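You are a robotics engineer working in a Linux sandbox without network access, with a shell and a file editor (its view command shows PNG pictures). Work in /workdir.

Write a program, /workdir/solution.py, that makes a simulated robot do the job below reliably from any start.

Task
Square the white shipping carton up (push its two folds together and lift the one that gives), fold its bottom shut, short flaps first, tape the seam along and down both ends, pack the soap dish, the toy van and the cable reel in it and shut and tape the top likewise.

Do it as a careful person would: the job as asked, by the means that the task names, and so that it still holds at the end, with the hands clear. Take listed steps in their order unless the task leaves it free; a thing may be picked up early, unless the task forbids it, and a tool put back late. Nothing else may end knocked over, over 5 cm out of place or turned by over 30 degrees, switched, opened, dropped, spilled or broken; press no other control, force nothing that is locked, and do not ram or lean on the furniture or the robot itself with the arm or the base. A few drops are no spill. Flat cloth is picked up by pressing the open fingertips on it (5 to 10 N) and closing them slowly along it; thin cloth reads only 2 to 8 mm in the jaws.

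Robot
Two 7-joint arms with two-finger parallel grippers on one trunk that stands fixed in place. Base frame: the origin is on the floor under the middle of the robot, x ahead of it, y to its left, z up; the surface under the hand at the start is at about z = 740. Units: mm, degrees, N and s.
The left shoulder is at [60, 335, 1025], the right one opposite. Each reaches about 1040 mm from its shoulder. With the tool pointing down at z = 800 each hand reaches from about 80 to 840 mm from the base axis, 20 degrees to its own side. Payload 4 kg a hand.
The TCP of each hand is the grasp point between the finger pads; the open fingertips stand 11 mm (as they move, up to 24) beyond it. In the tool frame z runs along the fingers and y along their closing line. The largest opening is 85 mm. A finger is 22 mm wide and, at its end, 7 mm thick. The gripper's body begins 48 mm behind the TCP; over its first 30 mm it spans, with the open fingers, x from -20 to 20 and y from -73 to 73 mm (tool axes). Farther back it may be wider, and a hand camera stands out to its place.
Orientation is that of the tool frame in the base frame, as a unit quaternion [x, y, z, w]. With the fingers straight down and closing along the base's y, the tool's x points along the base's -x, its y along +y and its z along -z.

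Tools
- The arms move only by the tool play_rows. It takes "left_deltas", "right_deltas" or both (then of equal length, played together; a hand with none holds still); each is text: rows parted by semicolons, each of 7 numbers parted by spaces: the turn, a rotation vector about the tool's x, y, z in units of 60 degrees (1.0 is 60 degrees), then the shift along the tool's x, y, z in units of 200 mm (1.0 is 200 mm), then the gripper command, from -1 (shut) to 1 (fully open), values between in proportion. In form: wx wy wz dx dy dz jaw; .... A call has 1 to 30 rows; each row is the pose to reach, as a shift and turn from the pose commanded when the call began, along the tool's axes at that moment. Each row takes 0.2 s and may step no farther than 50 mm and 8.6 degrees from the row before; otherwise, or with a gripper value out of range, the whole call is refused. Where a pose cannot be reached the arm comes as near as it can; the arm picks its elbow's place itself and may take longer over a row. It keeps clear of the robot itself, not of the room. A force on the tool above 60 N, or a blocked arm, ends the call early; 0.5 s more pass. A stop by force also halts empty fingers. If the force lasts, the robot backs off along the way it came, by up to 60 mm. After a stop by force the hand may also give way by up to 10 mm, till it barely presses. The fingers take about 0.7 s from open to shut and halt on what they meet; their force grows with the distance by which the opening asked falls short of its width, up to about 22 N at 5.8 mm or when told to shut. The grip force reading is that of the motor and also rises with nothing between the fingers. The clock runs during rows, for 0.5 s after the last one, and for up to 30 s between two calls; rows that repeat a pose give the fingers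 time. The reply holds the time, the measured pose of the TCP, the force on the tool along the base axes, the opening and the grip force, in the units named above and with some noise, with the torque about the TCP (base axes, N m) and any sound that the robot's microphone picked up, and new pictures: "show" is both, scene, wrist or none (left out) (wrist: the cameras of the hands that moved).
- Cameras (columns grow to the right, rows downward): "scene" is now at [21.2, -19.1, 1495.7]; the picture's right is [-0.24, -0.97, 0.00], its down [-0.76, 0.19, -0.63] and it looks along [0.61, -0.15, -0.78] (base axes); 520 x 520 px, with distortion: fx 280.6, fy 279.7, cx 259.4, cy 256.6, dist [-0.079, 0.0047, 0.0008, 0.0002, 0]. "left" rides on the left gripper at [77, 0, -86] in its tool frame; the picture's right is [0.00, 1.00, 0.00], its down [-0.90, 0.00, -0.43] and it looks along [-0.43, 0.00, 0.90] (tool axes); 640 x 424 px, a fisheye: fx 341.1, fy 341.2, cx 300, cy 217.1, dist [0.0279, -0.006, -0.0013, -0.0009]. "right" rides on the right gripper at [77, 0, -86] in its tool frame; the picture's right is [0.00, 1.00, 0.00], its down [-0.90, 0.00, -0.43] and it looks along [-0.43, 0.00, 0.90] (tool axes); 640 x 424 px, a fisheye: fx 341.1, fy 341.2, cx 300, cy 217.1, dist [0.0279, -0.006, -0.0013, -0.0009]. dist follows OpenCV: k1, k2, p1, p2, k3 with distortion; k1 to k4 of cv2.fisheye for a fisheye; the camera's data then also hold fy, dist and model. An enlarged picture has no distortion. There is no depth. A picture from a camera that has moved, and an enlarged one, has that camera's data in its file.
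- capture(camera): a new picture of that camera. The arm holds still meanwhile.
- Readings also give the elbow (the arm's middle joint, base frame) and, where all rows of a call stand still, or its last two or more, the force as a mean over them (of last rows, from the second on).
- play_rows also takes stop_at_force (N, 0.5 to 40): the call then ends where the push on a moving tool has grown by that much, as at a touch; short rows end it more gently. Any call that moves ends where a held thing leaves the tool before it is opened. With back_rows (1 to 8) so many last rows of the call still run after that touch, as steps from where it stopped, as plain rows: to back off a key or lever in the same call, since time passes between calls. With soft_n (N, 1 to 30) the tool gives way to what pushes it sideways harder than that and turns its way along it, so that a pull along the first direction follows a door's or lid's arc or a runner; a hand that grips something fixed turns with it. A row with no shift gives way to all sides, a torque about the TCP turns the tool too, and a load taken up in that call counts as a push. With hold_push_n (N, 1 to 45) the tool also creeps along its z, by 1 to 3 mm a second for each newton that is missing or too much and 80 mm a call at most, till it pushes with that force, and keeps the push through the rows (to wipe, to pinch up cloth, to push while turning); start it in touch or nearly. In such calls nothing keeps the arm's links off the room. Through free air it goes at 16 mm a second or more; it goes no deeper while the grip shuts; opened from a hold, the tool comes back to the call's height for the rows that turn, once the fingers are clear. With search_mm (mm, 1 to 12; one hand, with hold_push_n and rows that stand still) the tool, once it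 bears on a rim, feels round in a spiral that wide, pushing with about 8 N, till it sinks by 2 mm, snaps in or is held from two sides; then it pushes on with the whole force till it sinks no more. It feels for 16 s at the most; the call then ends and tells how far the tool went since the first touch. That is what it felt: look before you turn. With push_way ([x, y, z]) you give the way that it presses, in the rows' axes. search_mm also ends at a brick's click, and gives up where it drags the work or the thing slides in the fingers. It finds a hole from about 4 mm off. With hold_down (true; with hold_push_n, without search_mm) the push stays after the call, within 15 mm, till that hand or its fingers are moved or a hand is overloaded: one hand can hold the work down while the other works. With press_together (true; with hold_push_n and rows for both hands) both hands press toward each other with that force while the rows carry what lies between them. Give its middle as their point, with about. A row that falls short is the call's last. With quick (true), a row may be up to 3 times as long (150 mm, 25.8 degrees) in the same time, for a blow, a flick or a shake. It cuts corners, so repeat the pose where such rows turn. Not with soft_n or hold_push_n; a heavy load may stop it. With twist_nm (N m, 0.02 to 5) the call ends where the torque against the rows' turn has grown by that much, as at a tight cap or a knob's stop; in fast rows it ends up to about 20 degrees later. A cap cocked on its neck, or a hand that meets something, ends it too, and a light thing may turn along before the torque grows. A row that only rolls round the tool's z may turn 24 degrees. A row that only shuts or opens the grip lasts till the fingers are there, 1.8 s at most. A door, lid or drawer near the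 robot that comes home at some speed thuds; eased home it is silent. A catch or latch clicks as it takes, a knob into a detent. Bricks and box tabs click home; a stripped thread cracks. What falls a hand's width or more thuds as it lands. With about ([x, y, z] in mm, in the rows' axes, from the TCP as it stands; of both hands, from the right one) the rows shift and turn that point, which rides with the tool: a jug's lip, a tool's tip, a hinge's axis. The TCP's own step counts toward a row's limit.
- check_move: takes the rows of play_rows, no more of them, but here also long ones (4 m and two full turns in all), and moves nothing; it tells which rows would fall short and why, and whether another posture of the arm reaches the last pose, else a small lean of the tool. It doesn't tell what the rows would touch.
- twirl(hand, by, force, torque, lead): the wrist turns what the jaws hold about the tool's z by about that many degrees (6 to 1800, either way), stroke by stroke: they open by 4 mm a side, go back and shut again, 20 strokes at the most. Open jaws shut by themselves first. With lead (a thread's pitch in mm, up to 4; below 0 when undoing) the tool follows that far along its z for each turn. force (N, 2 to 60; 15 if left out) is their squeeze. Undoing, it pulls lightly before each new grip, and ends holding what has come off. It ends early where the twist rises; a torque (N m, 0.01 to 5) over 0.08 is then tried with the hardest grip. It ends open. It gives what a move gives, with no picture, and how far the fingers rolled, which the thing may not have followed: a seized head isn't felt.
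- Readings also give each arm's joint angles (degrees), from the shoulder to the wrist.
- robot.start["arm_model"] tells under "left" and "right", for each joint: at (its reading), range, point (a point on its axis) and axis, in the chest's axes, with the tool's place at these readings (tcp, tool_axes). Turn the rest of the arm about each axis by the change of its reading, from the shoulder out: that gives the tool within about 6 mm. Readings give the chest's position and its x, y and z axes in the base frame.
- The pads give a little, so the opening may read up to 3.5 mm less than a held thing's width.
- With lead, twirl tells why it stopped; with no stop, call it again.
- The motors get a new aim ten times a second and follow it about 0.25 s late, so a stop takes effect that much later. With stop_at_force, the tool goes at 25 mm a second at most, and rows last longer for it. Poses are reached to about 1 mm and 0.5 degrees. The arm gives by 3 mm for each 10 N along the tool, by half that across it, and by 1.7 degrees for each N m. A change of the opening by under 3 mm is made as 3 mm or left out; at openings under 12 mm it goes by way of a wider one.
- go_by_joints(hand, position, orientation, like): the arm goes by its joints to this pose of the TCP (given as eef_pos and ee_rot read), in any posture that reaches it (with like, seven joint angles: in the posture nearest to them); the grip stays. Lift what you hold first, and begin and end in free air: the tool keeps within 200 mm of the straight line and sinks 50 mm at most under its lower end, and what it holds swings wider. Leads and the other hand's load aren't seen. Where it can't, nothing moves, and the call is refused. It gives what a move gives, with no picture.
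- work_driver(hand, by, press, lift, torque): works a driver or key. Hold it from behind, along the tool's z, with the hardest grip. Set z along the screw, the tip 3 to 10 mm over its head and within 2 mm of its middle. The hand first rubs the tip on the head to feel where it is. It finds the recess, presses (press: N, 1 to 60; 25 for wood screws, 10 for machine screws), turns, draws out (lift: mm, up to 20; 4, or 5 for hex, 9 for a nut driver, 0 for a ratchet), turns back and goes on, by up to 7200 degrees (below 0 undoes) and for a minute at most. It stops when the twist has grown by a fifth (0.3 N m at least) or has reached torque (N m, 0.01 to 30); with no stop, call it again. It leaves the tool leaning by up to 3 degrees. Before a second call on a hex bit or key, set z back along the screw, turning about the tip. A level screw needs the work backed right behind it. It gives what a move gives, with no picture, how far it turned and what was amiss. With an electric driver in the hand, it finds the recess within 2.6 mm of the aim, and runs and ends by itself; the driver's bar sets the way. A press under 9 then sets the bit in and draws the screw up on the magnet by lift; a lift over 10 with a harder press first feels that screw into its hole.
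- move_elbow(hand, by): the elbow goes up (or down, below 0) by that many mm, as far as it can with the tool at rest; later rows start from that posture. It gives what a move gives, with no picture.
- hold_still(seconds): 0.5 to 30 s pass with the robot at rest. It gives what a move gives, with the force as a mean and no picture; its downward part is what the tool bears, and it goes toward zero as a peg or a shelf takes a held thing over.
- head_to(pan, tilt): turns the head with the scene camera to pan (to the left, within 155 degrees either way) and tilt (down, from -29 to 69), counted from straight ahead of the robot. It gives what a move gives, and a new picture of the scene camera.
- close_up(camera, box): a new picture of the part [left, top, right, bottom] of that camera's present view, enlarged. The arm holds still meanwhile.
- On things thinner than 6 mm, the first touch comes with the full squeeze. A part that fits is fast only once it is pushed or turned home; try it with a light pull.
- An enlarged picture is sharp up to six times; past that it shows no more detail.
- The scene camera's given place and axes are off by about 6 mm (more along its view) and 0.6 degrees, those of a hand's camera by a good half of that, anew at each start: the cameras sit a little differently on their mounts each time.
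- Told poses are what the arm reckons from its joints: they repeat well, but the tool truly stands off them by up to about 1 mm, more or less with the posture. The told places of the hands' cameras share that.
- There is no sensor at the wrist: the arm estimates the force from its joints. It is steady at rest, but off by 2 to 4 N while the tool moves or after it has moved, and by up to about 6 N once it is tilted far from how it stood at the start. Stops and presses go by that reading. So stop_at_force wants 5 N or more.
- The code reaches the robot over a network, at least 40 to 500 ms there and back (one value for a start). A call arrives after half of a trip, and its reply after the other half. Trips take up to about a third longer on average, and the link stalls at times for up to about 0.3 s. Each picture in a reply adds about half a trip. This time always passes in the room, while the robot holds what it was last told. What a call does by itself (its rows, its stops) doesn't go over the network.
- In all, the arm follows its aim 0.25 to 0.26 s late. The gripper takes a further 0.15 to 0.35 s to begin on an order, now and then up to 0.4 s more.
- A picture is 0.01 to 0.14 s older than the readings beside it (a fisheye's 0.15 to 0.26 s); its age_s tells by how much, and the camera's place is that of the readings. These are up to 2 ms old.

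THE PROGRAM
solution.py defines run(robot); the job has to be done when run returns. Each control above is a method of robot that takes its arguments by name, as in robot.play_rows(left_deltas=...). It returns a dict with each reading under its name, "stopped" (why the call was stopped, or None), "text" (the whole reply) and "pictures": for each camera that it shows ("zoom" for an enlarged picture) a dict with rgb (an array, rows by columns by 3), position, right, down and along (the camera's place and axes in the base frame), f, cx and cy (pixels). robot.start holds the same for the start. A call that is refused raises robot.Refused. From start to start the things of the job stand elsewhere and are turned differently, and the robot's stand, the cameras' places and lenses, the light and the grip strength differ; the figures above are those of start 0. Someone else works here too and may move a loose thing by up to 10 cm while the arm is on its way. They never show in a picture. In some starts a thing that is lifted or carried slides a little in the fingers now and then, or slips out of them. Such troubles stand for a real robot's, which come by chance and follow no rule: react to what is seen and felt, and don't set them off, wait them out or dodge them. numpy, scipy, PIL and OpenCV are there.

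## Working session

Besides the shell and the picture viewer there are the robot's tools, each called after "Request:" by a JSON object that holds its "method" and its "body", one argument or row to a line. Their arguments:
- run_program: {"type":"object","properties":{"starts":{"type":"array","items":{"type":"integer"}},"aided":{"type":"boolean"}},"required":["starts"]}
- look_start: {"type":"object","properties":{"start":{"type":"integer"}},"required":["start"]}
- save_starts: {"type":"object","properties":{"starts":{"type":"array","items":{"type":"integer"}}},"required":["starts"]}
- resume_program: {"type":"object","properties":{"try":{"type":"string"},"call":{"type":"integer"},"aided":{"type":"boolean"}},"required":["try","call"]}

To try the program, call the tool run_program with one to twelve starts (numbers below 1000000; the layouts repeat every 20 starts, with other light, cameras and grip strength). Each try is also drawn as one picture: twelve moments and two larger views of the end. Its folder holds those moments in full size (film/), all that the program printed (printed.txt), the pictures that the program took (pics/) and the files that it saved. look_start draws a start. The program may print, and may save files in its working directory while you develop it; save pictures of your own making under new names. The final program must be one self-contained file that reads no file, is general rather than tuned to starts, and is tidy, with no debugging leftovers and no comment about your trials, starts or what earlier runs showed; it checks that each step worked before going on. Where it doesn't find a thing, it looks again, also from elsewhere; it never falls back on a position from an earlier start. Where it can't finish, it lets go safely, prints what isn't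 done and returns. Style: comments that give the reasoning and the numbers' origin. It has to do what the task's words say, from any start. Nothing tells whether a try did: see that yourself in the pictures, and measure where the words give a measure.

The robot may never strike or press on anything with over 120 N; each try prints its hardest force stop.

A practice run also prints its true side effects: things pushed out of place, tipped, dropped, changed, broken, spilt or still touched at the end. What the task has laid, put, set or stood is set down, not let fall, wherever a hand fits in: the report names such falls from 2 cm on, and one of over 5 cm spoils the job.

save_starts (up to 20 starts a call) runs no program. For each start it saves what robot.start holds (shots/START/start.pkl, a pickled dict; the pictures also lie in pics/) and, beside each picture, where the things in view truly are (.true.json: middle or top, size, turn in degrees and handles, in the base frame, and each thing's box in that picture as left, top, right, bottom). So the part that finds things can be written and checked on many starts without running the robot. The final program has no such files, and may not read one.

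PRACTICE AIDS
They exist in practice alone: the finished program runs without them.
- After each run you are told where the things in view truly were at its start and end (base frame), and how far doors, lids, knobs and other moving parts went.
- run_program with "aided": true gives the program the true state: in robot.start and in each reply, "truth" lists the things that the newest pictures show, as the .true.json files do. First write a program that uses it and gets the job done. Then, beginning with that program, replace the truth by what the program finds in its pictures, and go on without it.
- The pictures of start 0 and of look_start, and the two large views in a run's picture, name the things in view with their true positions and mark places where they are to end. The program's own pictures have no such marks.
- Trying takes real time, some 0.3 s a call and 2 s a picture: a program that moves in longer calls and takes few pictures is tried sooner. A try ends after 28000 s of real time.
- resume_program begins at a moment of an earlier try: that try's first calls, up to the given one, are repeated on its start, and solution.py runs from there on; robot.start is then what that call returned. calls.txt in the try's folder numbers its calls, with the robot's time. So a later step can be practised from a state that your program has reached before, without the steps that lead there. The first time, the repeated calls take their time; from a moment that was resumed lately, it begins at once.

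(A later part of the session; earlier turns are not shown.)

```bash
cd /workdir; grep -h -A1 "JOINTS" runs/04[3-9]_*/log.txt | grep -E "TEXT|TROUBLE" | sed 's/[0-9]\+/N/g' | sort | uniq -c | sort -rn | head; cat src/h_pack.py; grep -n -E "^==|TROUBLE|done" runs/049_start50/log.txt | cut -c1-220
```

```text
     25 !! TROUBLE N put_back:N unwind:N go_by_joints was refused: it found no way there; nothing moved
      7    TEXT N left hand out of reach, approached as far as the arm can: row N (row N: joint N at its end (N is at the shoulder); short by N.N mm and N.N degrees)
      2    TEXT N heard: thud / stopped in row N (left hand): the held thing left the tool; the commanded pose is now the measured one
      1    TEXT N heard: thud, thud / stopped (left hand): the held thing left the tool; the commanded pose is now the measured one
      1    TEXT N heard: thud
# ---------------------------------------------------------------- packing

FLOOR = 7       # the inside of the shut bottom, above the table

# For each of the goods: its width in the jaws, the fingertips' height above its foot, the
# hand's tilt toward its camera, where it is lowered (along and across the carton), the
# camera's heading there (from the carton's), and how far along it ends.
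Packing = namedtuple("Packing", "width tips tilt spot camera end")
# The hand's linkage is 136 mm wide, so upright it stays within 30 mm of the middle. The van
# pushes the dish on toward one end, and the reel gets to the other in a leaning hand. The
# van, the tallest, ends in the middle, where the short flaps don't dip.
PACKING = {DISH: Packing(54, 4, 0, (-31, -16), 90, -31),
           VAN: Packing(32, 7, 0, (28, -16), 90, 0),
           REEL: Packing(48, 6, 15, (66, 10), 205, 66)}


class Packer:
    """The right hand takes the goods into the open carton, which the left hand watches."""

    def __init__(self, hands, scene, carton):
        self.hands, self.scene, self.carton = hands, scene, carton
        self.places = {}        # where the goods that are still to pack were last seen
        self.taken = None       # the one that has left its place

    @staticmethod
    def holding(thing, foot, camera, opening):
        """The pose that holds a thing with the middle of its foot at a point."""
        how = PACKING[thing]
        axes = leaning(heading(camera), how.tilt, heading(camera))
        return {"right": Pose(foot + Z * (how.tips + fingertip(how.width)), axes, opening)}

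    def on_board(self, thing, place, height, opening):
        """Of the two ways round, the one that turns the camera away from the carton."""
        foot = table_frame(place)[0] + Z * (BOARD + height)
        away = heading_of(foot - self.carton.frame()[0])
        first = away if thing is REEL else away + wrap(place[2] - away, 180)
        camera = camera_side("right", foot, first)
        if thing is not REEL:
            camera = first if abs(camera - first) < 10 else first + 180
        return self.holding(thing, foot, camera, opening)

    def in_carton(self, thing, u, height, opening=0, place=None):
        how, place = PACKING[thing], self.carton.place if place is None else place
        origin, along, across = table_frame(place)
        foot = origin + along * u + across * how.spot[1] + Z * (FLOOR + height)
        return self.holding(thing, foot, place[2] + how.camera, opening)

    def hover(self, thing, opening):
        """Looks at a thing and at its neighbours from above, and returns its place."""
        self.places[thing] = self.scene.approach(
            thing, self.places[thing], lambda place: self.on_board(thing, place, 140, opening))
        for other in self.places.keys() - {thing}:
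            seen = locate(self.scene.views, other, self.places[other], 120)
            if seen is not None:
                self.places[other] = seen
        return self.places[thing]

    def has_room(self, thing, place, opening):
        """Whether the fingers, 12.5 mm thick, keep 5 mm from the other goods."""
        origin, along, across = table_frame(place)
        outside = opening / 2 + 12.5
        corners = origin + block((-PAD, 0, PAD), (-outside, outside), (0,)) @ [along, across, Z]
        hulls = [cv2.convexHull(other.solids(self.places[other])[0][:, :2].astype(np.float32))
                 for other in self.places.keys() - {thing}]
        return all(cv2.pointPolygonTest(hull, (x, y), True) < -5
                   for hull in hulls for x, y, _ in corners)

    def push_out(self, thing, place):
        """Pushes a crowded thing along its length, with half-open fingers against its end,
        till they will fit beside it."""
        hands, width = self.hands, PACKING[thing].width
        behind = thing.shape[0][:, 0].max() + PAD + 10
        for shift in sorted(range(-85, 86, 10), key=abs):
            way = np.sign(shift) * heading(place[2])
            start, end = place - behind * way, place + abs(shift) * way
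            if self.has_room(thing, start, width - 22) and self.has_room(thing, end, width + 22):
                break
        else:
            raise Trouble(f"there is no room round the {thing.name}")
        low = self.on_board(thing, start, 0, width - 22)
        hands.travel(all_moved(low, 50 * Z))
        if hands.go(low, stop_at_force=10):
            raise Trouble(f"there is no room behind the {thing.name}")
        hands.go(40, all_moved(low, (abs(shift) + 15) * way), all_moved(low, abs(shift) * way))
        self.places[thing] = end

    def pick(self, thing):
        hands, width = self.hands, PACKING[thing].width
        hands.park("right")
        place = self.hover(thing, width + 22)
        if not self.has_room(thing, place, width + 22):
            self.push_out(thing, place)
            place = self.hover(thing, width + 22)
        hands.travel(self.on_board(thing, place, 140, width + 22))
        hands.go(self.on_board(thing, place, 45, width + 22))
        blocked = hands.go(self.on_board(thing, place, 0, width + 22), stop_at_force=10)
        if blocked or not 20 < hands.grip("right", 0) < width + 10:
            hands.grip("right", width + 22)
            raise Trouble(f"the {thing.name} was not caught")
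        hands.laden.add("right")
        self.taken = thing
        hands.go(80, self.on_board(thing, place, 50, 0))

    def let_go(self):
        hands = self.hands
        hands.laden.discard("right")
        hands.grip("right", hands.pose("right").opening + 10)
        hands.go(40, {"right": moved(hands.aim["right"], 30 * Z)})

    def put_back(self):
        thing, place = self.taken, self.places[self.taken]
        self.hands.travel(self.on_board(thing, place, 50, 0))
        self.hands.go(self.on_board(thing, place, -25, 0), stop_at_force=7)
        self.let_go()
        self.taken = None

    def over_carton(self, thing, opening):
        def stance(place):
            watch = moved(self.carton.flap_poses(place, True, 0, 90)["left"], 110 * Z)
            return {"left": watch._replace(opening=85),
                    **self.in_carton(thing, PACKING[thing].spot[0], 190, opening, place)}

        self.carton.approach(stance)

    def lower(self, thing, u):
        """Down till the thing stands. Returns how far above the floor its foot was due."""
        goal = self.in_carton(thing, u, -25)
        if not self.hands.go(goal, stop_at_force=7):
            raise Trouble(f"the {thing.name} did not meet the carton's floor")
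        return self.hands.pose("right").position[2] - goal["right"].position[2] - 25

    def set_down(self, thing):
        hands, how = self.hands, PACKING[thing]
        self.over_carton(thing, 0)
        hands.go(120, self.in_carton(thing, how.spot[0], 55))
        height = self.lower(thing, how.spot[0])
        if height > 18:
            raise Trouble(f"something is in the {thing.name}'s way")
        if how.end != how.spot[0]:
            hands.go(30, *(self.in_carton(thing, u, height + 3) for u in (how.spot[0], how.end)))
            self.lower(thing, how.end)
        self.let_go()
        hands.go(150, self.in_carton(thing, how.end, 190, hands.aim["right"].opening))

    def is_inside(self, thing, view):
        """Whether 3 square centimetres of its colour show in the carton."""
        origin, along, across = table_frame(self.carton.place)
        grid = block(range(-95, 96, 5), range(-65, 66, 5), (FLOOR + 20,)) @ [along, across, Z]
        return (view.sample(thing.colour, (origin + grid)[None]) > 0.5).sum() * 25 > 300

    def has_ended_inside(self, thing):
        """Looks for a thing that is neither at its old place nor in the hand."""
        self.over_carton(thing, 85)
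        if any(self.is_inside(thing, view) for view in self.scene.views):
            return True
        self.places[thing] = self.scene.find(thing, self.places[thing], 450)
        centre, along, across = self.carton.frame()
        off = table_frame(self.places[thing])[0] - centre
        return abs(off @ along) < END and abs(off @ across) < SIDE

    def pack(self, thing):
        if not (self.taken is thing and self.has_ended_inside(thing)):
            self.pick(thing)
            self.set_down(thing)
            if not any(self.is_inside(thing, view) for view in self.hands.look(*HANDS)):
                raise Trouble(f"the {thing.name} is not to be seen in the carton")
        del self.places[thing]


2:== 0 find the things
14:-- done 0 call 12 t19 err[8 7 -0]
15:== 1 square the carton
33:-- done 1 call 36 t84 err[9 3 0]
34:== 2 stand it bottom up
48:-- done 2 call 55 t125 lw=90 err[0 0 0]
49:== 3 fold the short bottom flaps
54:-- done 3 call 63 t161 lbf=98 lw=90 rbf=86 err[0 6 0]
55:== 4 fold the long bottom flaps
68:-- done 4 call 81 t208 bbf=52 fbf=49 lbf=98 lw=89 rbf=87 err[-9 10 1]
69:== 5 tape the bottom
175:-- done 5 call 176 t392 bbf=90 fbf=90 lbf=98 lw=89 rbf=90 err[0 -0 0]
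176:== 6 lay it down
190:-- done 6 call 195 t434 bbf=90 fbf=90 lw=89 err[-2 -2 -1]
191:== 7 stand it top up
200:-- done 7 call 207 t454 fbf=90 lbf=95 lw=89 rbf=90 err[0 0 0]
201:== 8 spread the top flaps
207:-- done 8 call 216 t478 bbf=90 btf=-41 fbf=90 ftf=-41 lbf=95 lw=89 rbf=90 err[1 0 0]
208:== 9 pack the soap dish
227:-- done 9 call 241 t528 bbf=90 btf=-41 fbf=90 ftf=-41 lbf=95 lw=89 rbf=90 err[1 0 0]
228:== 10 pack the toy van
251:-- done 10 call 272 t586 bbf=90 btf=-41 fbf=90 ftf=-41 lbf=90 lw=89 rbf=90 err[1 0 0]
252:== 11 pack the cable reel
270:!! TROUBLE 295 pack:1529 pick:1468 go:1661 go:570 stopped in row 4 (right hand): the held thing left the tool; the commanded pose is now the measured one
299:!! TROUBLE 335 run:1719 attempt:1615 pack:1530 set_down:1504 something is in the cable reel's way
330:!! TROUBLE 376 run:1719 attempt:1615 pack:1530 set_down:1504 something is in the cable reel's way
363:-- done 11 call 423 t865 bbf=90 btf=-41 fbf=90 ftf=-41 lbf=90 lw=89 err[1 0 0]
364:== 12 fold the short top flaps
369:-- done 12 call 431 t897 btf=-41 fbf=90 ftf=-41 lbf=90 ltf=89 lw=89 rbf=90 rtf=90 err[1 0 0]
370:== 13 fold the long top flaps
383:-- done 13 call 449 t944 bbf=90 btf=51 fbf=90 ftf=52 lbf=90 ltf=89 lw=89 rbf=90 rtf=90 err[-1 -1 0]
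384:== 14 tape the top
500:-- done 14 call 556 t1151 btf=90 ftf=90 ltf=90 lw=89 rtf=90 
501:== 15 take the hands away
503:-- done 15 call 558 t1160 btf=90 ltf=90 
```

```bash
cd /workdir; sed -n 252,363p runs/049_start50/log.txt | grep -v JOINTS | cut -c1-215
```

```text
== 11 pack the cable reel
273 t594 travel | R p[392 -394 1149] e[3.0 -2.7 -1.9] F[-1.8 2.0 0.4] M[-0.3 -0.2 -0.0] w42 q[-63 12 -66 81 12 96 -8]
275 t596 travel | R p[389 -391 1150] e[-0.0 -0.2 -0.8] F[-1.7 0.9 -1.7] M[-0.0 -0.3 -0.1] w42 q[-64 12 -66 82 11 96 -8]
276 t597 unwind | R p[389 -391 1150] e[0.1 -0.2 -0.8] F[-1.9 1.0 -1.5] M[-0.0 -0.3 -0.1] w42 q[-63 12 -66 82 11 96 -8]
280 t605 travel | R p[625 -378 917] e[-0.1 -0.2 0.4] F[-3.0 2.0 -0.6] M[-0.1 -0.5 -0.2] w70 q[-20 48 -18 61 0 79 -64]
  LOC 35 cable reel 1 guess [625 -378 2] seen [626.1 -378.4 1.2] 0.38 err [2.1 -3.4 -68.8]
283 t611 travel | L p[389 391 1151] e[0.3 -0.0 0.1] F[-0.9 2.0 -0.3] M[-0.2 -0.3 0.0] w85 q[-28 5 -20 82 3 95 2] | R p[389 -391 1151] e[0.1 0.3 0.1] F[-0.1 2.1 -1.7] M[-0.2 0.0 -0.1] w70 q[-37 6 -31 82 4 95 0]
  LOC 36 cable reel 1 guess [625 -378 2] seen [632.5 -370.2 3.7] 1.00 err [8.5 4.8 -66.3]
287 t617 travel | R p[633 -370 916] e[0.8 0.3 0.3] F[-2.6 1.5 -1.2] M[-0.1 -0.3 0.1] w70 q[-19 50 -19 58 1 81 -64]
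  LOC 37 cable reel 1 guess [632 -370 4] seen [625.8 -378.5 4.9] 0.34 err [1.8 -3.5 -65.1]
290 t620 travel | R p[626 -379 916] e[0.2 -0.4 -0.3] F[-3.3 2.8 -1.8] M[-0.1 -0.3 -0.0] w70 q[-20 49 -19 60 1 80 -64]
291 t622 pick | R p[626 -379 822] e[0.1 -0.2 0.3] F[-2.1 2.1 -3.0] M[-0.2 -0.1 -0.1] w70 q[-20 54 -18 67 1 68 -62]
292 t624 pick | R p[626 -379 776] e[0.3 -0.1 -0.1] F[-2.7 0.4 -2.0] M[-0.1 -0.4 0.2] w70 q[-20 58 -18 68 2 62 -62]
293 t626 grip | R p[626 -379 776] e[0.3 -0.1 0.0] F[-2.4 0.7 -2.1] M[-0.1 -0.3 0.2] w48 q[-20 58 -18 69 2 62 -62]
   TEXT 295 stopped in row 4 (right hand): the held thing left the tool; the commanded pose is now the measured one
!! TROUBLE 295 pack:1529 pick:1468 go:1661 go:570 stopped in row 4 (right hand): the held thing left the tool; the commanded pose is now the measured one
295 t630 pick | R p[626 -379 827] e[0.0 0.0 0.0] F[-1.7 2.3 -3.4] M[0.0 -0.2 -0.1] w36 q[-20 54 -18 67 2 68 -62]
296 t630 grip | R p[626 -379 827] e[0.2 -0.1 0.2] F[-1.7 2.7 -3.8] M[-0.1 -0.3 -0.1] w0 q[-20 54 -18 67 2 68 -62]
298 t634 retreat | L p[390 390 1191] e[-0.5 -0.1 0.5] F[-1.4 -0.5 -0.2] M[0.1 -0.2 -0.1] w85 q[-27 6 -20 74 3 102 1] | R p[629 -388 866] e[0.2 -0.0 0.2] F[-2.6 0.0 -2.3] M[0.2 -0.5 -0.0] w0 q[-21 52 -18 63 1 74 -62]
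299 t637 travel | R p[389 -390 1151] e[-0.6 0.6 -0.0] F[-0.9 3.5 -3.4] M[-0.4 -0.1 0.2] w0 q[-37 6 -30 82 4 95 0]
300 t638 travel | L p[389 391 1151] e[-0.1 0.4 0.2] F[-1.9 0.3 0.6] M[-0.1 -0.4 0.0] w85 q[-27 5 -19 82 3 95 2]
301 t642 travel | L p[455 241 969] e[-0.3 -0.6 0.7] F[1.0 1.5 0.5] M[-0.1 0.1 0.0] w0 q[-14 19 -17 103 -15 59 -84] | R p[455 -50 968] e[-0.3 0.9 0.5] F[-2.2 1.5 -1.6] M[-0.2 -0.5 -0.0] w0 q[-10 32 -53 95 14 53 46]
  LOC 38 Box 53.5 0 -40 2 guess [455 95 90] seen [454.8 97.2 90.6] 0.44 err [0.8 2.2 0.6]
305 t650 travel | L p[455 305 1023] e[0.2 -0.0 0.0] F[-0.5 1.4 -1.1] M[-0.2 -0.1 0.1] w85 q[-18 15 -13 96 -12 71 -80] | R p[446 160 965] e[0.5 -0.6 0.5] F[-2.0 2.0 -1.2] M[-0.2 -0.1 0.1] w85 q[39 44 -12 60 -6 72 -11
  LOC 39 Box 53.5 0 -40 2 guess [455 95 90] seen [454.2 90.0 89.9] 0.72 err [0.2 -5.0 -0.1]
309 t657 travel | L p[389 391 1150] e[-0.0 0.1 -0.2] F[0.5 1.6 -1.6] M[-0.3 -0.1 0.1] w85 q[-25 5 -17 82 2 95 2] | R p[389 -392 1151] e[-0.5 -0.4 0.1] F[-0.4 2.8 -1.3] M[-0.3 -0.1 -0.1] w85 q[-22 5 -14 82 2 95 2]
  LOC 40 cable reel 1 guess [626 -378 5] seen [634.5 -370.3 6.7] 1.00 err [8.5 4.7 -69.3]
313 t661 travel | R p[389 -391 1151] e[-0.4 -0.0 -0.0] F[-0.5 2.6 -1.3] M[-0.3 -0.1 -0.0] w85 q[-22 5 -14 82 2 95 2]
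314 t664 travel | R p[635 -371 916] e[0.6 -0.7 0.0] F[-2.5 3.1 -1.0] M[-0.6 -0.5 -0.1] w70 q[-13 48 -5 58 -10 81 -57]
  LOC 41 cable reel 1 guess [634 -370 7] seen [627.8 -377.9 7.8] 0.34 err [1.8 -2.9 -68.2]
317 t670 travel | L p[389 391 1150] e[-0.0 0.1 -0.3] F[-0.9 3.1 0.1] M[-0.4 -0.4 0.1] w85 q[-25 5 -17 82 2 95 2] | R p[389 -391 1151] e[-0.1 -0.2 0.3] F[-1.7 1.9 -2.2] M[-0.2 -0.3 -0.1] w70 q[-22 5 -13 82 2 95 2]
  LOC 42 cable reel 1 guess [634 -370 7] seen [634.5 -370.4 9.0] 1.00 err [8.5 4.6 -67.0]
321 t676 travel | R p[635 -370 916] e[0.3 -0.1 0.1] F[-1.8 1.3 -1.2] M[-0.3 -0.3 -0.1] w70 q[-13 48 -4 58 -10 81 -57]
  LOC 43 cable reel 1 guess [635 -370 9] seen [627.5 -378.0 10.2] 0.34 err [1.5 -3.0 -65.8]
324 t679 travel | R p[628 -377 916] e[0.0 0.6 0.3] F[-3.4 2.7 -0.8] M[-0.5 -0.5 -0.1] w70 q[-14 47 -4 61 -10 80 -57]
325 t680 pick | R p[627 -378 821] e[-0.1 0.3 -0.2] F[-4.1 2.5 -1.4] M[-0.4 -0.5 0.0] w70 q[-14 53 -5 67 -9 68 -55]
326 t683 pick | R p[627 -378 776] e[-0.1 -0.2 -0.2] F[-1.8 1.3 -2.3] M[-0.0 -0.1 0.1] w70 q[-14 57 -5 69 -10 63 -54]
327 t685 grip | R p[627 -378 776] e[-0.2 -0.2 -0.2] F[-1.9 1.3 -2.2] M[-0.1 -0.1 0.1] w47 q[-14 57 -5 69 -10 63 -54]
329 t688 pick | R p[628 -378 826] e[0.3 -0.2 0.1] F[-2.6 2.4 -2.7] M[-0.2 -0.4 -0.1] w47 q[-14 53 -5 67 -10 68 -55]
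330 t693 travel | L p[455 305 1023] e[-0.2 -0.1 -0.2] F[-0.2 -0.1 0.7] M[0.1 -0.1 0.1] w85 q[-19 15 -14 96 -12 71 -80] | R p[445 162 964] e[0.4 0.8 0.2] F[-2.0 1.0 -0.3] M[-0.3 -0.3 -0.1] w47 q[40 43 -10 60 -8 72 -1
  LOC 44 Box 53.5 0 -40 2 guess [455 95 90] seen [453.9 89.9 90.0] 0.66 err [-0.1 -5.1 0.0]
334 t698 set_down | R p[446 161 829] e[0.6 0.4 -0.2] F[-3.3 2.5 -2.3] M[-0.3 -0.4 -0.1] w47 q[40 51 -9 71 -8 53 -106]
   TEXT 335 stopped in row 1 (right hand): the force on the tool changed by as much as was asked; the commanded pose now lies on the row's line, as far along as the tool got
335 t699 lower | R p[445 162 816] e[0.0 0.0 0.0] F[-2.2 1.5 -0.4] M[0.1 -0.4 0.1] w47 q[40 52 -10 72 -9 51 -105]
!! TROUBLE 335 run:1719 attempt:1615 pack:1530 set_down:1504 something is in the cable reel's way
336 t700 grip | R p[446 161 816] e[0.3 -1.1 0.0] F[-0.7 1.8 -0.7] M[0.1 -0.1 0.1] w47 q[40 52 -9 72 -8 51 -106]
338 t704 retreat | L p[454 316 1061] e[-0.4 -0.2 -0.5] F[0.6 -0.3 -1.5] M[-0.1 -0.1 -0.1] w85 q[-20 14 -13 90 -12 78 -80] | R p[449 152 853] e[-0.4 -1.0 -1.6] F[-0.7 1.3 -0.7] M[-0.1 -0.2 0.1] w47 q[39 49 -9 70 -9 5
339 t709 travel | R p[628 -379 830] e[0.0 -1.1 3.3] F[-1.4 2.3 -2.1] M[-0.3 -0.5 0.2] w47 q[-13 52 -3 67 -10 69 -54]
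341 t712 travel | R p[628 -378 826] e[0.1 -0.3 -0.1] F[-2.3 3.7 -3.1] M[-0.5 -0.5 0.3] w47 q[-14 53 -4 67 -11 69 -54]
   TEXT 342 stopped in row 2 (right hand): the force on the tool changed by as much as was asked; the commanded pose now lies on the row's line, as far along as the tool got
342 t715 put_back | R p[627 -378 776] e[0.0 0.0 0.0] F[-2.7 0.5 -1.5] M[-0.1 -0.3 0.2] w47 q[-13 57 -3 68 -11 63 -53]
343 t716 grip | R p[628 -378 776] e[0.2 0.1 0.1] F[-2.2 0.8 -2.1] M[-0.1 -0.3 0.2] w57 q[-13 57 -3 68 -11 63 -53]
345 t719 let_go | R p[628 -378 806] e[0.1 0.3 0.2] F[-2.7 2.1 -3.0] M[-0.3 -0.5 -0.1] w57 q[-13 54 -3 68 -11 66 -54]
346 t723 travel | R p[391 -391 1151] e[1.4 0.3 0.8] F[-0.9 0.5 -0.8] M[0.0 -0.2 -0.0] w57 q[-20 5 -11 82 2 95 2]
347 t727 travel | L p[390 392 1151] e[0.6 0.7 0.4] F[-0.3 2.3 1.1] M[-0.3 -0.1 -0.1] w85 q[-26 5 -18 82 2 95 2]
348 t731 travel | L p[455 241 968] e[-0.1 -0.5 0.4] F[0.1 -1.2 0.6] M[0.2 -0.1 0.1] w0 q[-14 19 -17 103 -15 59 -84] | R p[457 -51 969] e[2.1 0.3 1.3] F[-2.1 1.2 -2.0] M[-0.1 -0.4 -0.2] w0 q[-0 27 -36 95 1 53 57]
  LOC 45 Box 53.5 0 -40 2 guess [455 95 90] seen [454.2 97.1 90.4] 0.47 err [0.2 2.1 0.4]
352 t738 travel | R p[390 -391 1152] e[1.3 0.4 1.3] F[-1.0 2.4 -1.4] M[-0.2 -0.1 -0.1] w0 q[-20 5 -11 82 2 95 2]
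353 t741 travel | R p[628 -379 916] e[0.9 -0.6 0.2] F[-3.7 2.5 -1.2] M[-0.3 -0.7 -0.0] w71 q[-13 48 -2 60 -12 81 -56]
  LOC 46 cable reel 1 guess [627 -378 10] seen [628.7 -377.6 9.9] 0.38 err [2.7 -3.6 -66.1]
356 t747 travel | L p[389 391 1151] e[-0.2 -0.0 0.2] F[-0.3 0.5 -1.0] M[-0.1 -0.1 0.1] w0 q[-26 5 -18 82 2 95 2] | R p[391 -391 1152] e[2.0 -0.1 1.1] F[-2.0 1.1 -1.1] M[-0.1 -0.3 -0.0] w71 q[-19 5 -11 82 2 95 2]
  LOC 47 cable reel 1 guess [627 -378 10] seen [635.4 -369.9 12.3] 1.00 err [9.4 4.1 -63.7]
360 t754 travel | R p[636 -370 916] e[1.1 -0.4 -0.2] F[-3.0 1.0 -1.8] M[-0.0 -0.6 0.0] w71 q[-12 49 -3 58 -11 82 -56]
  LOC 48 cable reel 1 guess [635 -370 12] seen [628.4 -377.7 13.2] 0.38 err [2.4 -3.7 -62.8]
363 t756 travel | R p[629 -379 916] e[0.6 -1.1 0.2] F[-2.8 0.9 -1.9] M[0.0 -0.3 0.1] w71 q[-13 48 -2 60 -11 81 -56]
364 t758 pick | R p[629 -378 822] e[0.8 -0.8 0.3] F[-2.7 3.1 -1.1] M[-0.3 -0.4 0.0] w71 q[-13 54 -2 66 -12 69 -53]
365 t760 pick | R p[629 -378 777] e[0.5 -0.5 0.4] F[0.4 2.4 -1.5] M[-0.2 0.1 0.3] w71 q[-14 57 -4 68 -11 64 -53]
366 t762 grip | R p[629 -378 776] e[0.3 -0.5 0.3] F[0.8 2.9 -2.1] M[-0.3 0.1 0.4] w47 q[-14 57 -4 68 -11 64 -53]
368 t765 pick | R p[629 -378 827] e[0.5 -0.1 0.7] F[-1.9 2.9 -2.4] M[-0.5 -0.2 0.2] w47 q[-13 53 -3 66 -11 69 -54]
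369 t770 travel | L p[455 305 1023] e[-0.1 -0.1 0.0] F[-1.0 1.1 -0.1] M[-0.2 -0.2 0.1] w85 q[-19 15 -13 96 -12 72 -80] | R p[448 162 967] e[3.3 0.9 2.6] F[-3.4 1.1 -0.3] M[-0.1 -0.5 -0.1] w47 q[42 43 -7 59 -10 73 -1
371 t772 travel | R p[445 160 964] e[0.3 -0.9 -0.1] F[-2.6 1.2 -1.6] M[-0.0 -0.3 -0.0] w47 q[42 43 -7 60 -10 72 -109]
  LOC 49 Box 53.5 0 -40 2 guess [455 95 90] seen [454.1 89.9 90.0] 0.64 err [0.1 -5.1 -0.0]
375 t777 set_down | R p[445 161 830] e[-0.3 -0.1 0.4] F[-4.2 3.0 -2.0] M[-0.4 -0.8 0.1] w47 q[40 51 -9 71 -9 53 -106]
   TEXT 376 stopped in row 1 (right hand): the force on the tool changed by as much as was asked; the commanded pose now lies on the row's line, as far along as the tool got
376 t779 lower | R p[445 162 815] e[0.0 0.0 0.0] F[-3.3 2.2 -0.9] M[-0.2 -0.5 0.1] w47 q[40 52 -9 72 -10 51 -105]
!! TROUBLE 376 run:1719 attempt:1615 pack:1530 set_down:1504 something is in the cable reel's way
377 t780 grip | R p[445 161 815] e[0.2 -1.0 -0.1] F[-3.1 1.2 -1.4] M[-0.1 -0.5 0.1] w47 q[40 52 -9 72 -10 51 -105]
379 t783 retreat | L p[455 316 1062] e[0.0 0.2 0.3] F[0.6 -0.7 -0.5] M[0.1 0.0 -0.2] w85 q[-20 14 -12 90 -12 79 -80] | R p[449 151 854] e[0.1 -0.8 0.4] F[-3.8 2.0 -2.6] M[-0.5 -0.7 0.0] w47 q[40 48 -8 71 -10 56 -105
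380 t788 travel | R p[629 -379 827] e[0.2 -0.9 0.5] F[-1.5 3.1 -1.0] M[-0.5 -0.4 0.1] w47 q[-13 53 -3 67 -11 69 -54]
   TEXT 381 stopped in row 2 (right hand): the force on the tool changed by as much as was asked; the commanded pose now lies on the row's line, as far along as the tool got
381 t792 put_back | R p[629 -379 776] e[0.0 0.0 0.0] F[-1.0 3.1 -1.2] M[-0.5 -0.1 0.1] w47 q[-13 57 -3 68 -12 63 -52]
382 t794 grip | R p[629 -379 776] e[0.1 0.0 0.0] F[-0.7 3.1 -1.6] M[-0.5 -0.1 0.0] w57 q[-13 57 -3 68 -12 63 -52]
384 t796 let_go | R p[628 -379 806] e[-0.4 -0.1 0.0] F[-3.3 1.5 -0.6] M[-0.3 -0.6 -0.3] w57 q[-13 54 -3 68 -12 66 -53]
385 t800 travel | R p[389 -388 1151] e[-0.2 2.8 0.4] F[0.2 2.7 -2.2] M[-0.2 0.0 -0.1] w57 q[-19 5 -10 83 2 95 2]
387 t803 travel | R p[390 -391 1151] e[0.7 -0.3 0.4] F[-1.4 3.7 -1.4] M[-0.5 -0.2 -0.2] w57 q[-19 5 -10 82 2 95 2]
388 t806 travel | L p[389 391 1151] e[-0.2 0.5 0.2] F[-1.2 0.4 0.2] M[-0.2 -0.2 -0.0] w85 q[-26 5 -18 82 2 95 2]
389 t810 travel | L p[455 241 968] e[0.4 -0.1 0.3] F[-1.9 1.8 0.3] M[-0.1 -0.4 0.1] w0 q[-13 19 -16 103 -15 59 -84] | R p[455 -51 968] e[-0.2 0.8 0.3] F[-3.7 4.8 0.2] M[-0.8 -0.7 -0.1] w0 q[0 27 -36 96 -0 52 59]
  LOC 50 Box 53.5 0 -40 2 guess [455 95 90] seen [454.1 98.1 90.8] 0.46 err [0.1 3.1 0.8]
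393 t816 travel | R p[390 -392 1151] e[0.4 -1.0 -0.0] F[-1.2 4.1 -1.5] M[-0.5 0.1 0.0] w0 q[-19 5 -10 83 2 95 3]
394 t820 travel | R p[629 -378 916] e[0.6 -0.3 -0.1] F[-2.5 2.9 -0.4] M[-0.4 -0.4 0.1] w70 q[-13 48 -2 60 -12 81 -55]
  LOC 51 cable reel 1 guess [628 -378 13] seen [629.9 -378.1 12.8] 0.38 err [1.9 -3.1 -63.2]
397 t825 travel | L p[389 391 1151] e[0.1 -0.0 0.1] F[-1.0 2.3 -0.6] M[-0.4 -0.3 -0.1] w0 q[-25 5 -17 82 2 95 2] | R p[390 -392 1151] e[0.5 -0.7 0.2] F[-1.1 2.2 1.3] M[-0.3 -0.1 -0.1] w70 q[-19 5 -10 82 2 95 2]
  LOC 52 cable reel 1 guess [628 -378 13] seen [636.6 -370.4 13.0] 1.00 err [8.6 4.6 -63.0]
401 t832 travel | R p[637 -372 915] e[0.1 -1.1 -0.9] F[-2.4 2.8 -0.8] M[-0.5 -0.3 -0.1] w70 q[-12 49 -2 58 -12 82 -56]
  LOC 53 cable reel 1 guess [637 -370 13] seen [629.7 -378.1 14.0] 0.34 err [1.7 -3.1 -62.0]
404 t835 travel | R p[630 -377 916] e[0.1 0.7 0.0] F[-2.4 2.6 -2.1] M[-0.3 -0.3 -0.2] w70 q[-12 48 -1 60 -12 81 -56]
405 t836 pick | R p[630 -378 821] e[0.3 -0.3 -0.4] F[-3.3 1.9 -0.8] M[-0.3 -0.5 0.0] w70 q[-13 54 -3 66 -11 69 -54]
406 t839 pick | R p[630 -379 776] e[0.2 -0.6 -0.2] F[-2.6 2.7 0.4] M[-0.4 -0.4 0.1] w70 q[-13 57 -3 68 -11 64 -52]
407 t841 grip | R p[630 -378 776] e[0.4 -0.4 -0.4] F[-2.7 2.4 0.4] M[-0.3 -0.4 0.1] w47 q[-13 57 -3 68 -11 64 -52]
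409 t844 pick | R p[629 -379 825] e[-0.7 -0.6 -0.8] F[-3.2 3.7 -3.1] M[-0.5 -0.4 -0.1] w47 q[-13 53 -2 66 -11 69 -54]
410 t849 travel | L p[455 306 1024] e[0.3 0.2 0.4] F[-0.6 1.2 1.1] M[-0.2 -0.1 0.2] w85 q[-18 15 -13 96 -12 72 -80] | R p[445 161 964] e[-0.1 -0.4 -0.6] F[-0.4 2.1 -2.6] M[-0.2 -0.2 -0.1] w47 q[42 43 -7 60 -10 71 -1
  LOC 54 Box 53.5 0 -40 2 guess [455 95 90] seen [453.9 90.1 90.0] 0.72 err [-0.1 -4.9 0.0]
414 t854 set_down | R p[445 161 828] e[0.0 -0.3 -0.7] F[-3.6 2.4 -0.6] M[-0.4 -0.7 -0.0] w47 q[41 51 -8 71 -10 53 -105]
   TEXT 415 stopped in row 2 (right hand): the force on the tool changed by as much as was asked; the commanded pose now lies on the row's line, as far along as the tool got
415 t857 lower | R p[445 161 780] e[0.0 0.0 0.0] F[-1.9 2.1 1.2] M[-0.4 -0.3 0.2] w47 q[41 55 -8 73 -10 48 -104]
416 t859 grip | R p[445 161 780] e[0.0 0.1 -0.1] F[-1.9 2.4 0.7] M[-0.4 -0.4 0.2] w57 q[41 55 -8 73 -10 48 -104]
418 t862 let_go | R p[445 161 810] e[0.3 -0.6 0.0] F[-3.4 2.6 -1.1] M[-0.3 -0.6 -0.2] w57 q[41 52 -8 72 -10 51 -104]
419 t864 set_down | R p[445 161 964] e[0.4 0.2 0.1] F[-1.9 3.0 0.1] M[-0.6 -0.2 0.2] w57 q[42 43 -6 60 -10 72 -108]
-- done 11 call 423 t865 bbf=90 btf=-41 fbf=90 ftf=-41 lbf=90 lw=89 err[1 0 0]
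```

```bash
cd /workdir; cat dev/raw.py; python3 dev/raw.py 2 049_start50:44 049_start50:54; ls runs/049_start50/pics | tail -30
```

```text
import sys,glob,pickle
from PIL import Image, ImageDraw
ims=[]
for a in sys.argv[2:]:
    r,n=a.split(':'); d=pickle.load(open(glob.glob(f'/workdir/runs/{r}')[0]+'/loc%03d.pkl'%int(n),'rb'))
    for p in d['pics']:
        im=Image.fromarray(p['rgb']); ImageDraw.Draw(im).text((3,3),a,fill=(255,0,255)); ims.append(im)
    print(a,d['truth'].get('blue tape gun'))
cols=int(sys.argv[1]); w=max(i.width for i in ims); h=max(i.height for i in ims)
W=Image.new('RGB',(w*cols,h*((len(ims)+cols-1)//cols)))
for k,i in enumerate(ims): W.paste(i,((k%cols)*w,(k//cols)*h))
W.save('/tmp/m.png')
049_start50:44 {'name': 'blue tape gun', 'centre': [457.0, 312.0, 769.0], 'size': [307.0, 125.0, 58.0], 'yaw': -23.0, 'tilt': 0, 'foot_top_z': [740.0, 798.0], 'handles': [[364.0, 332.0, 769.0]]}
049_start50:54 {'name': 'blue tape gun', 'centre': [457.0, 312.0, 769.0], 'size': [307.0, 125.0, 58.0], 'yaw': -23.0, 'tilt': 0, 'foot_top_z': [740.0, 798.0], 'handles': [[364.0, 332.0, 769.0]]}
465_right.json
465_right.png
469_scene.json
469_scene.png
472_left.json
472_left.png
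473_right.json
473_right.png
479_left.json
479_left.png
480_right.json
480_right.png
487_scene.json
487_scene.png
505_left.json
505_left.png
513_scene.json
513_scene.png
515_scene.json
515_scene.png
519_right.json
519_right.png
594_left.json
594_left.png
595_right.json
595_right.png
596_scene.json
596_scene.png
598_scene.json
598_scene.png
```

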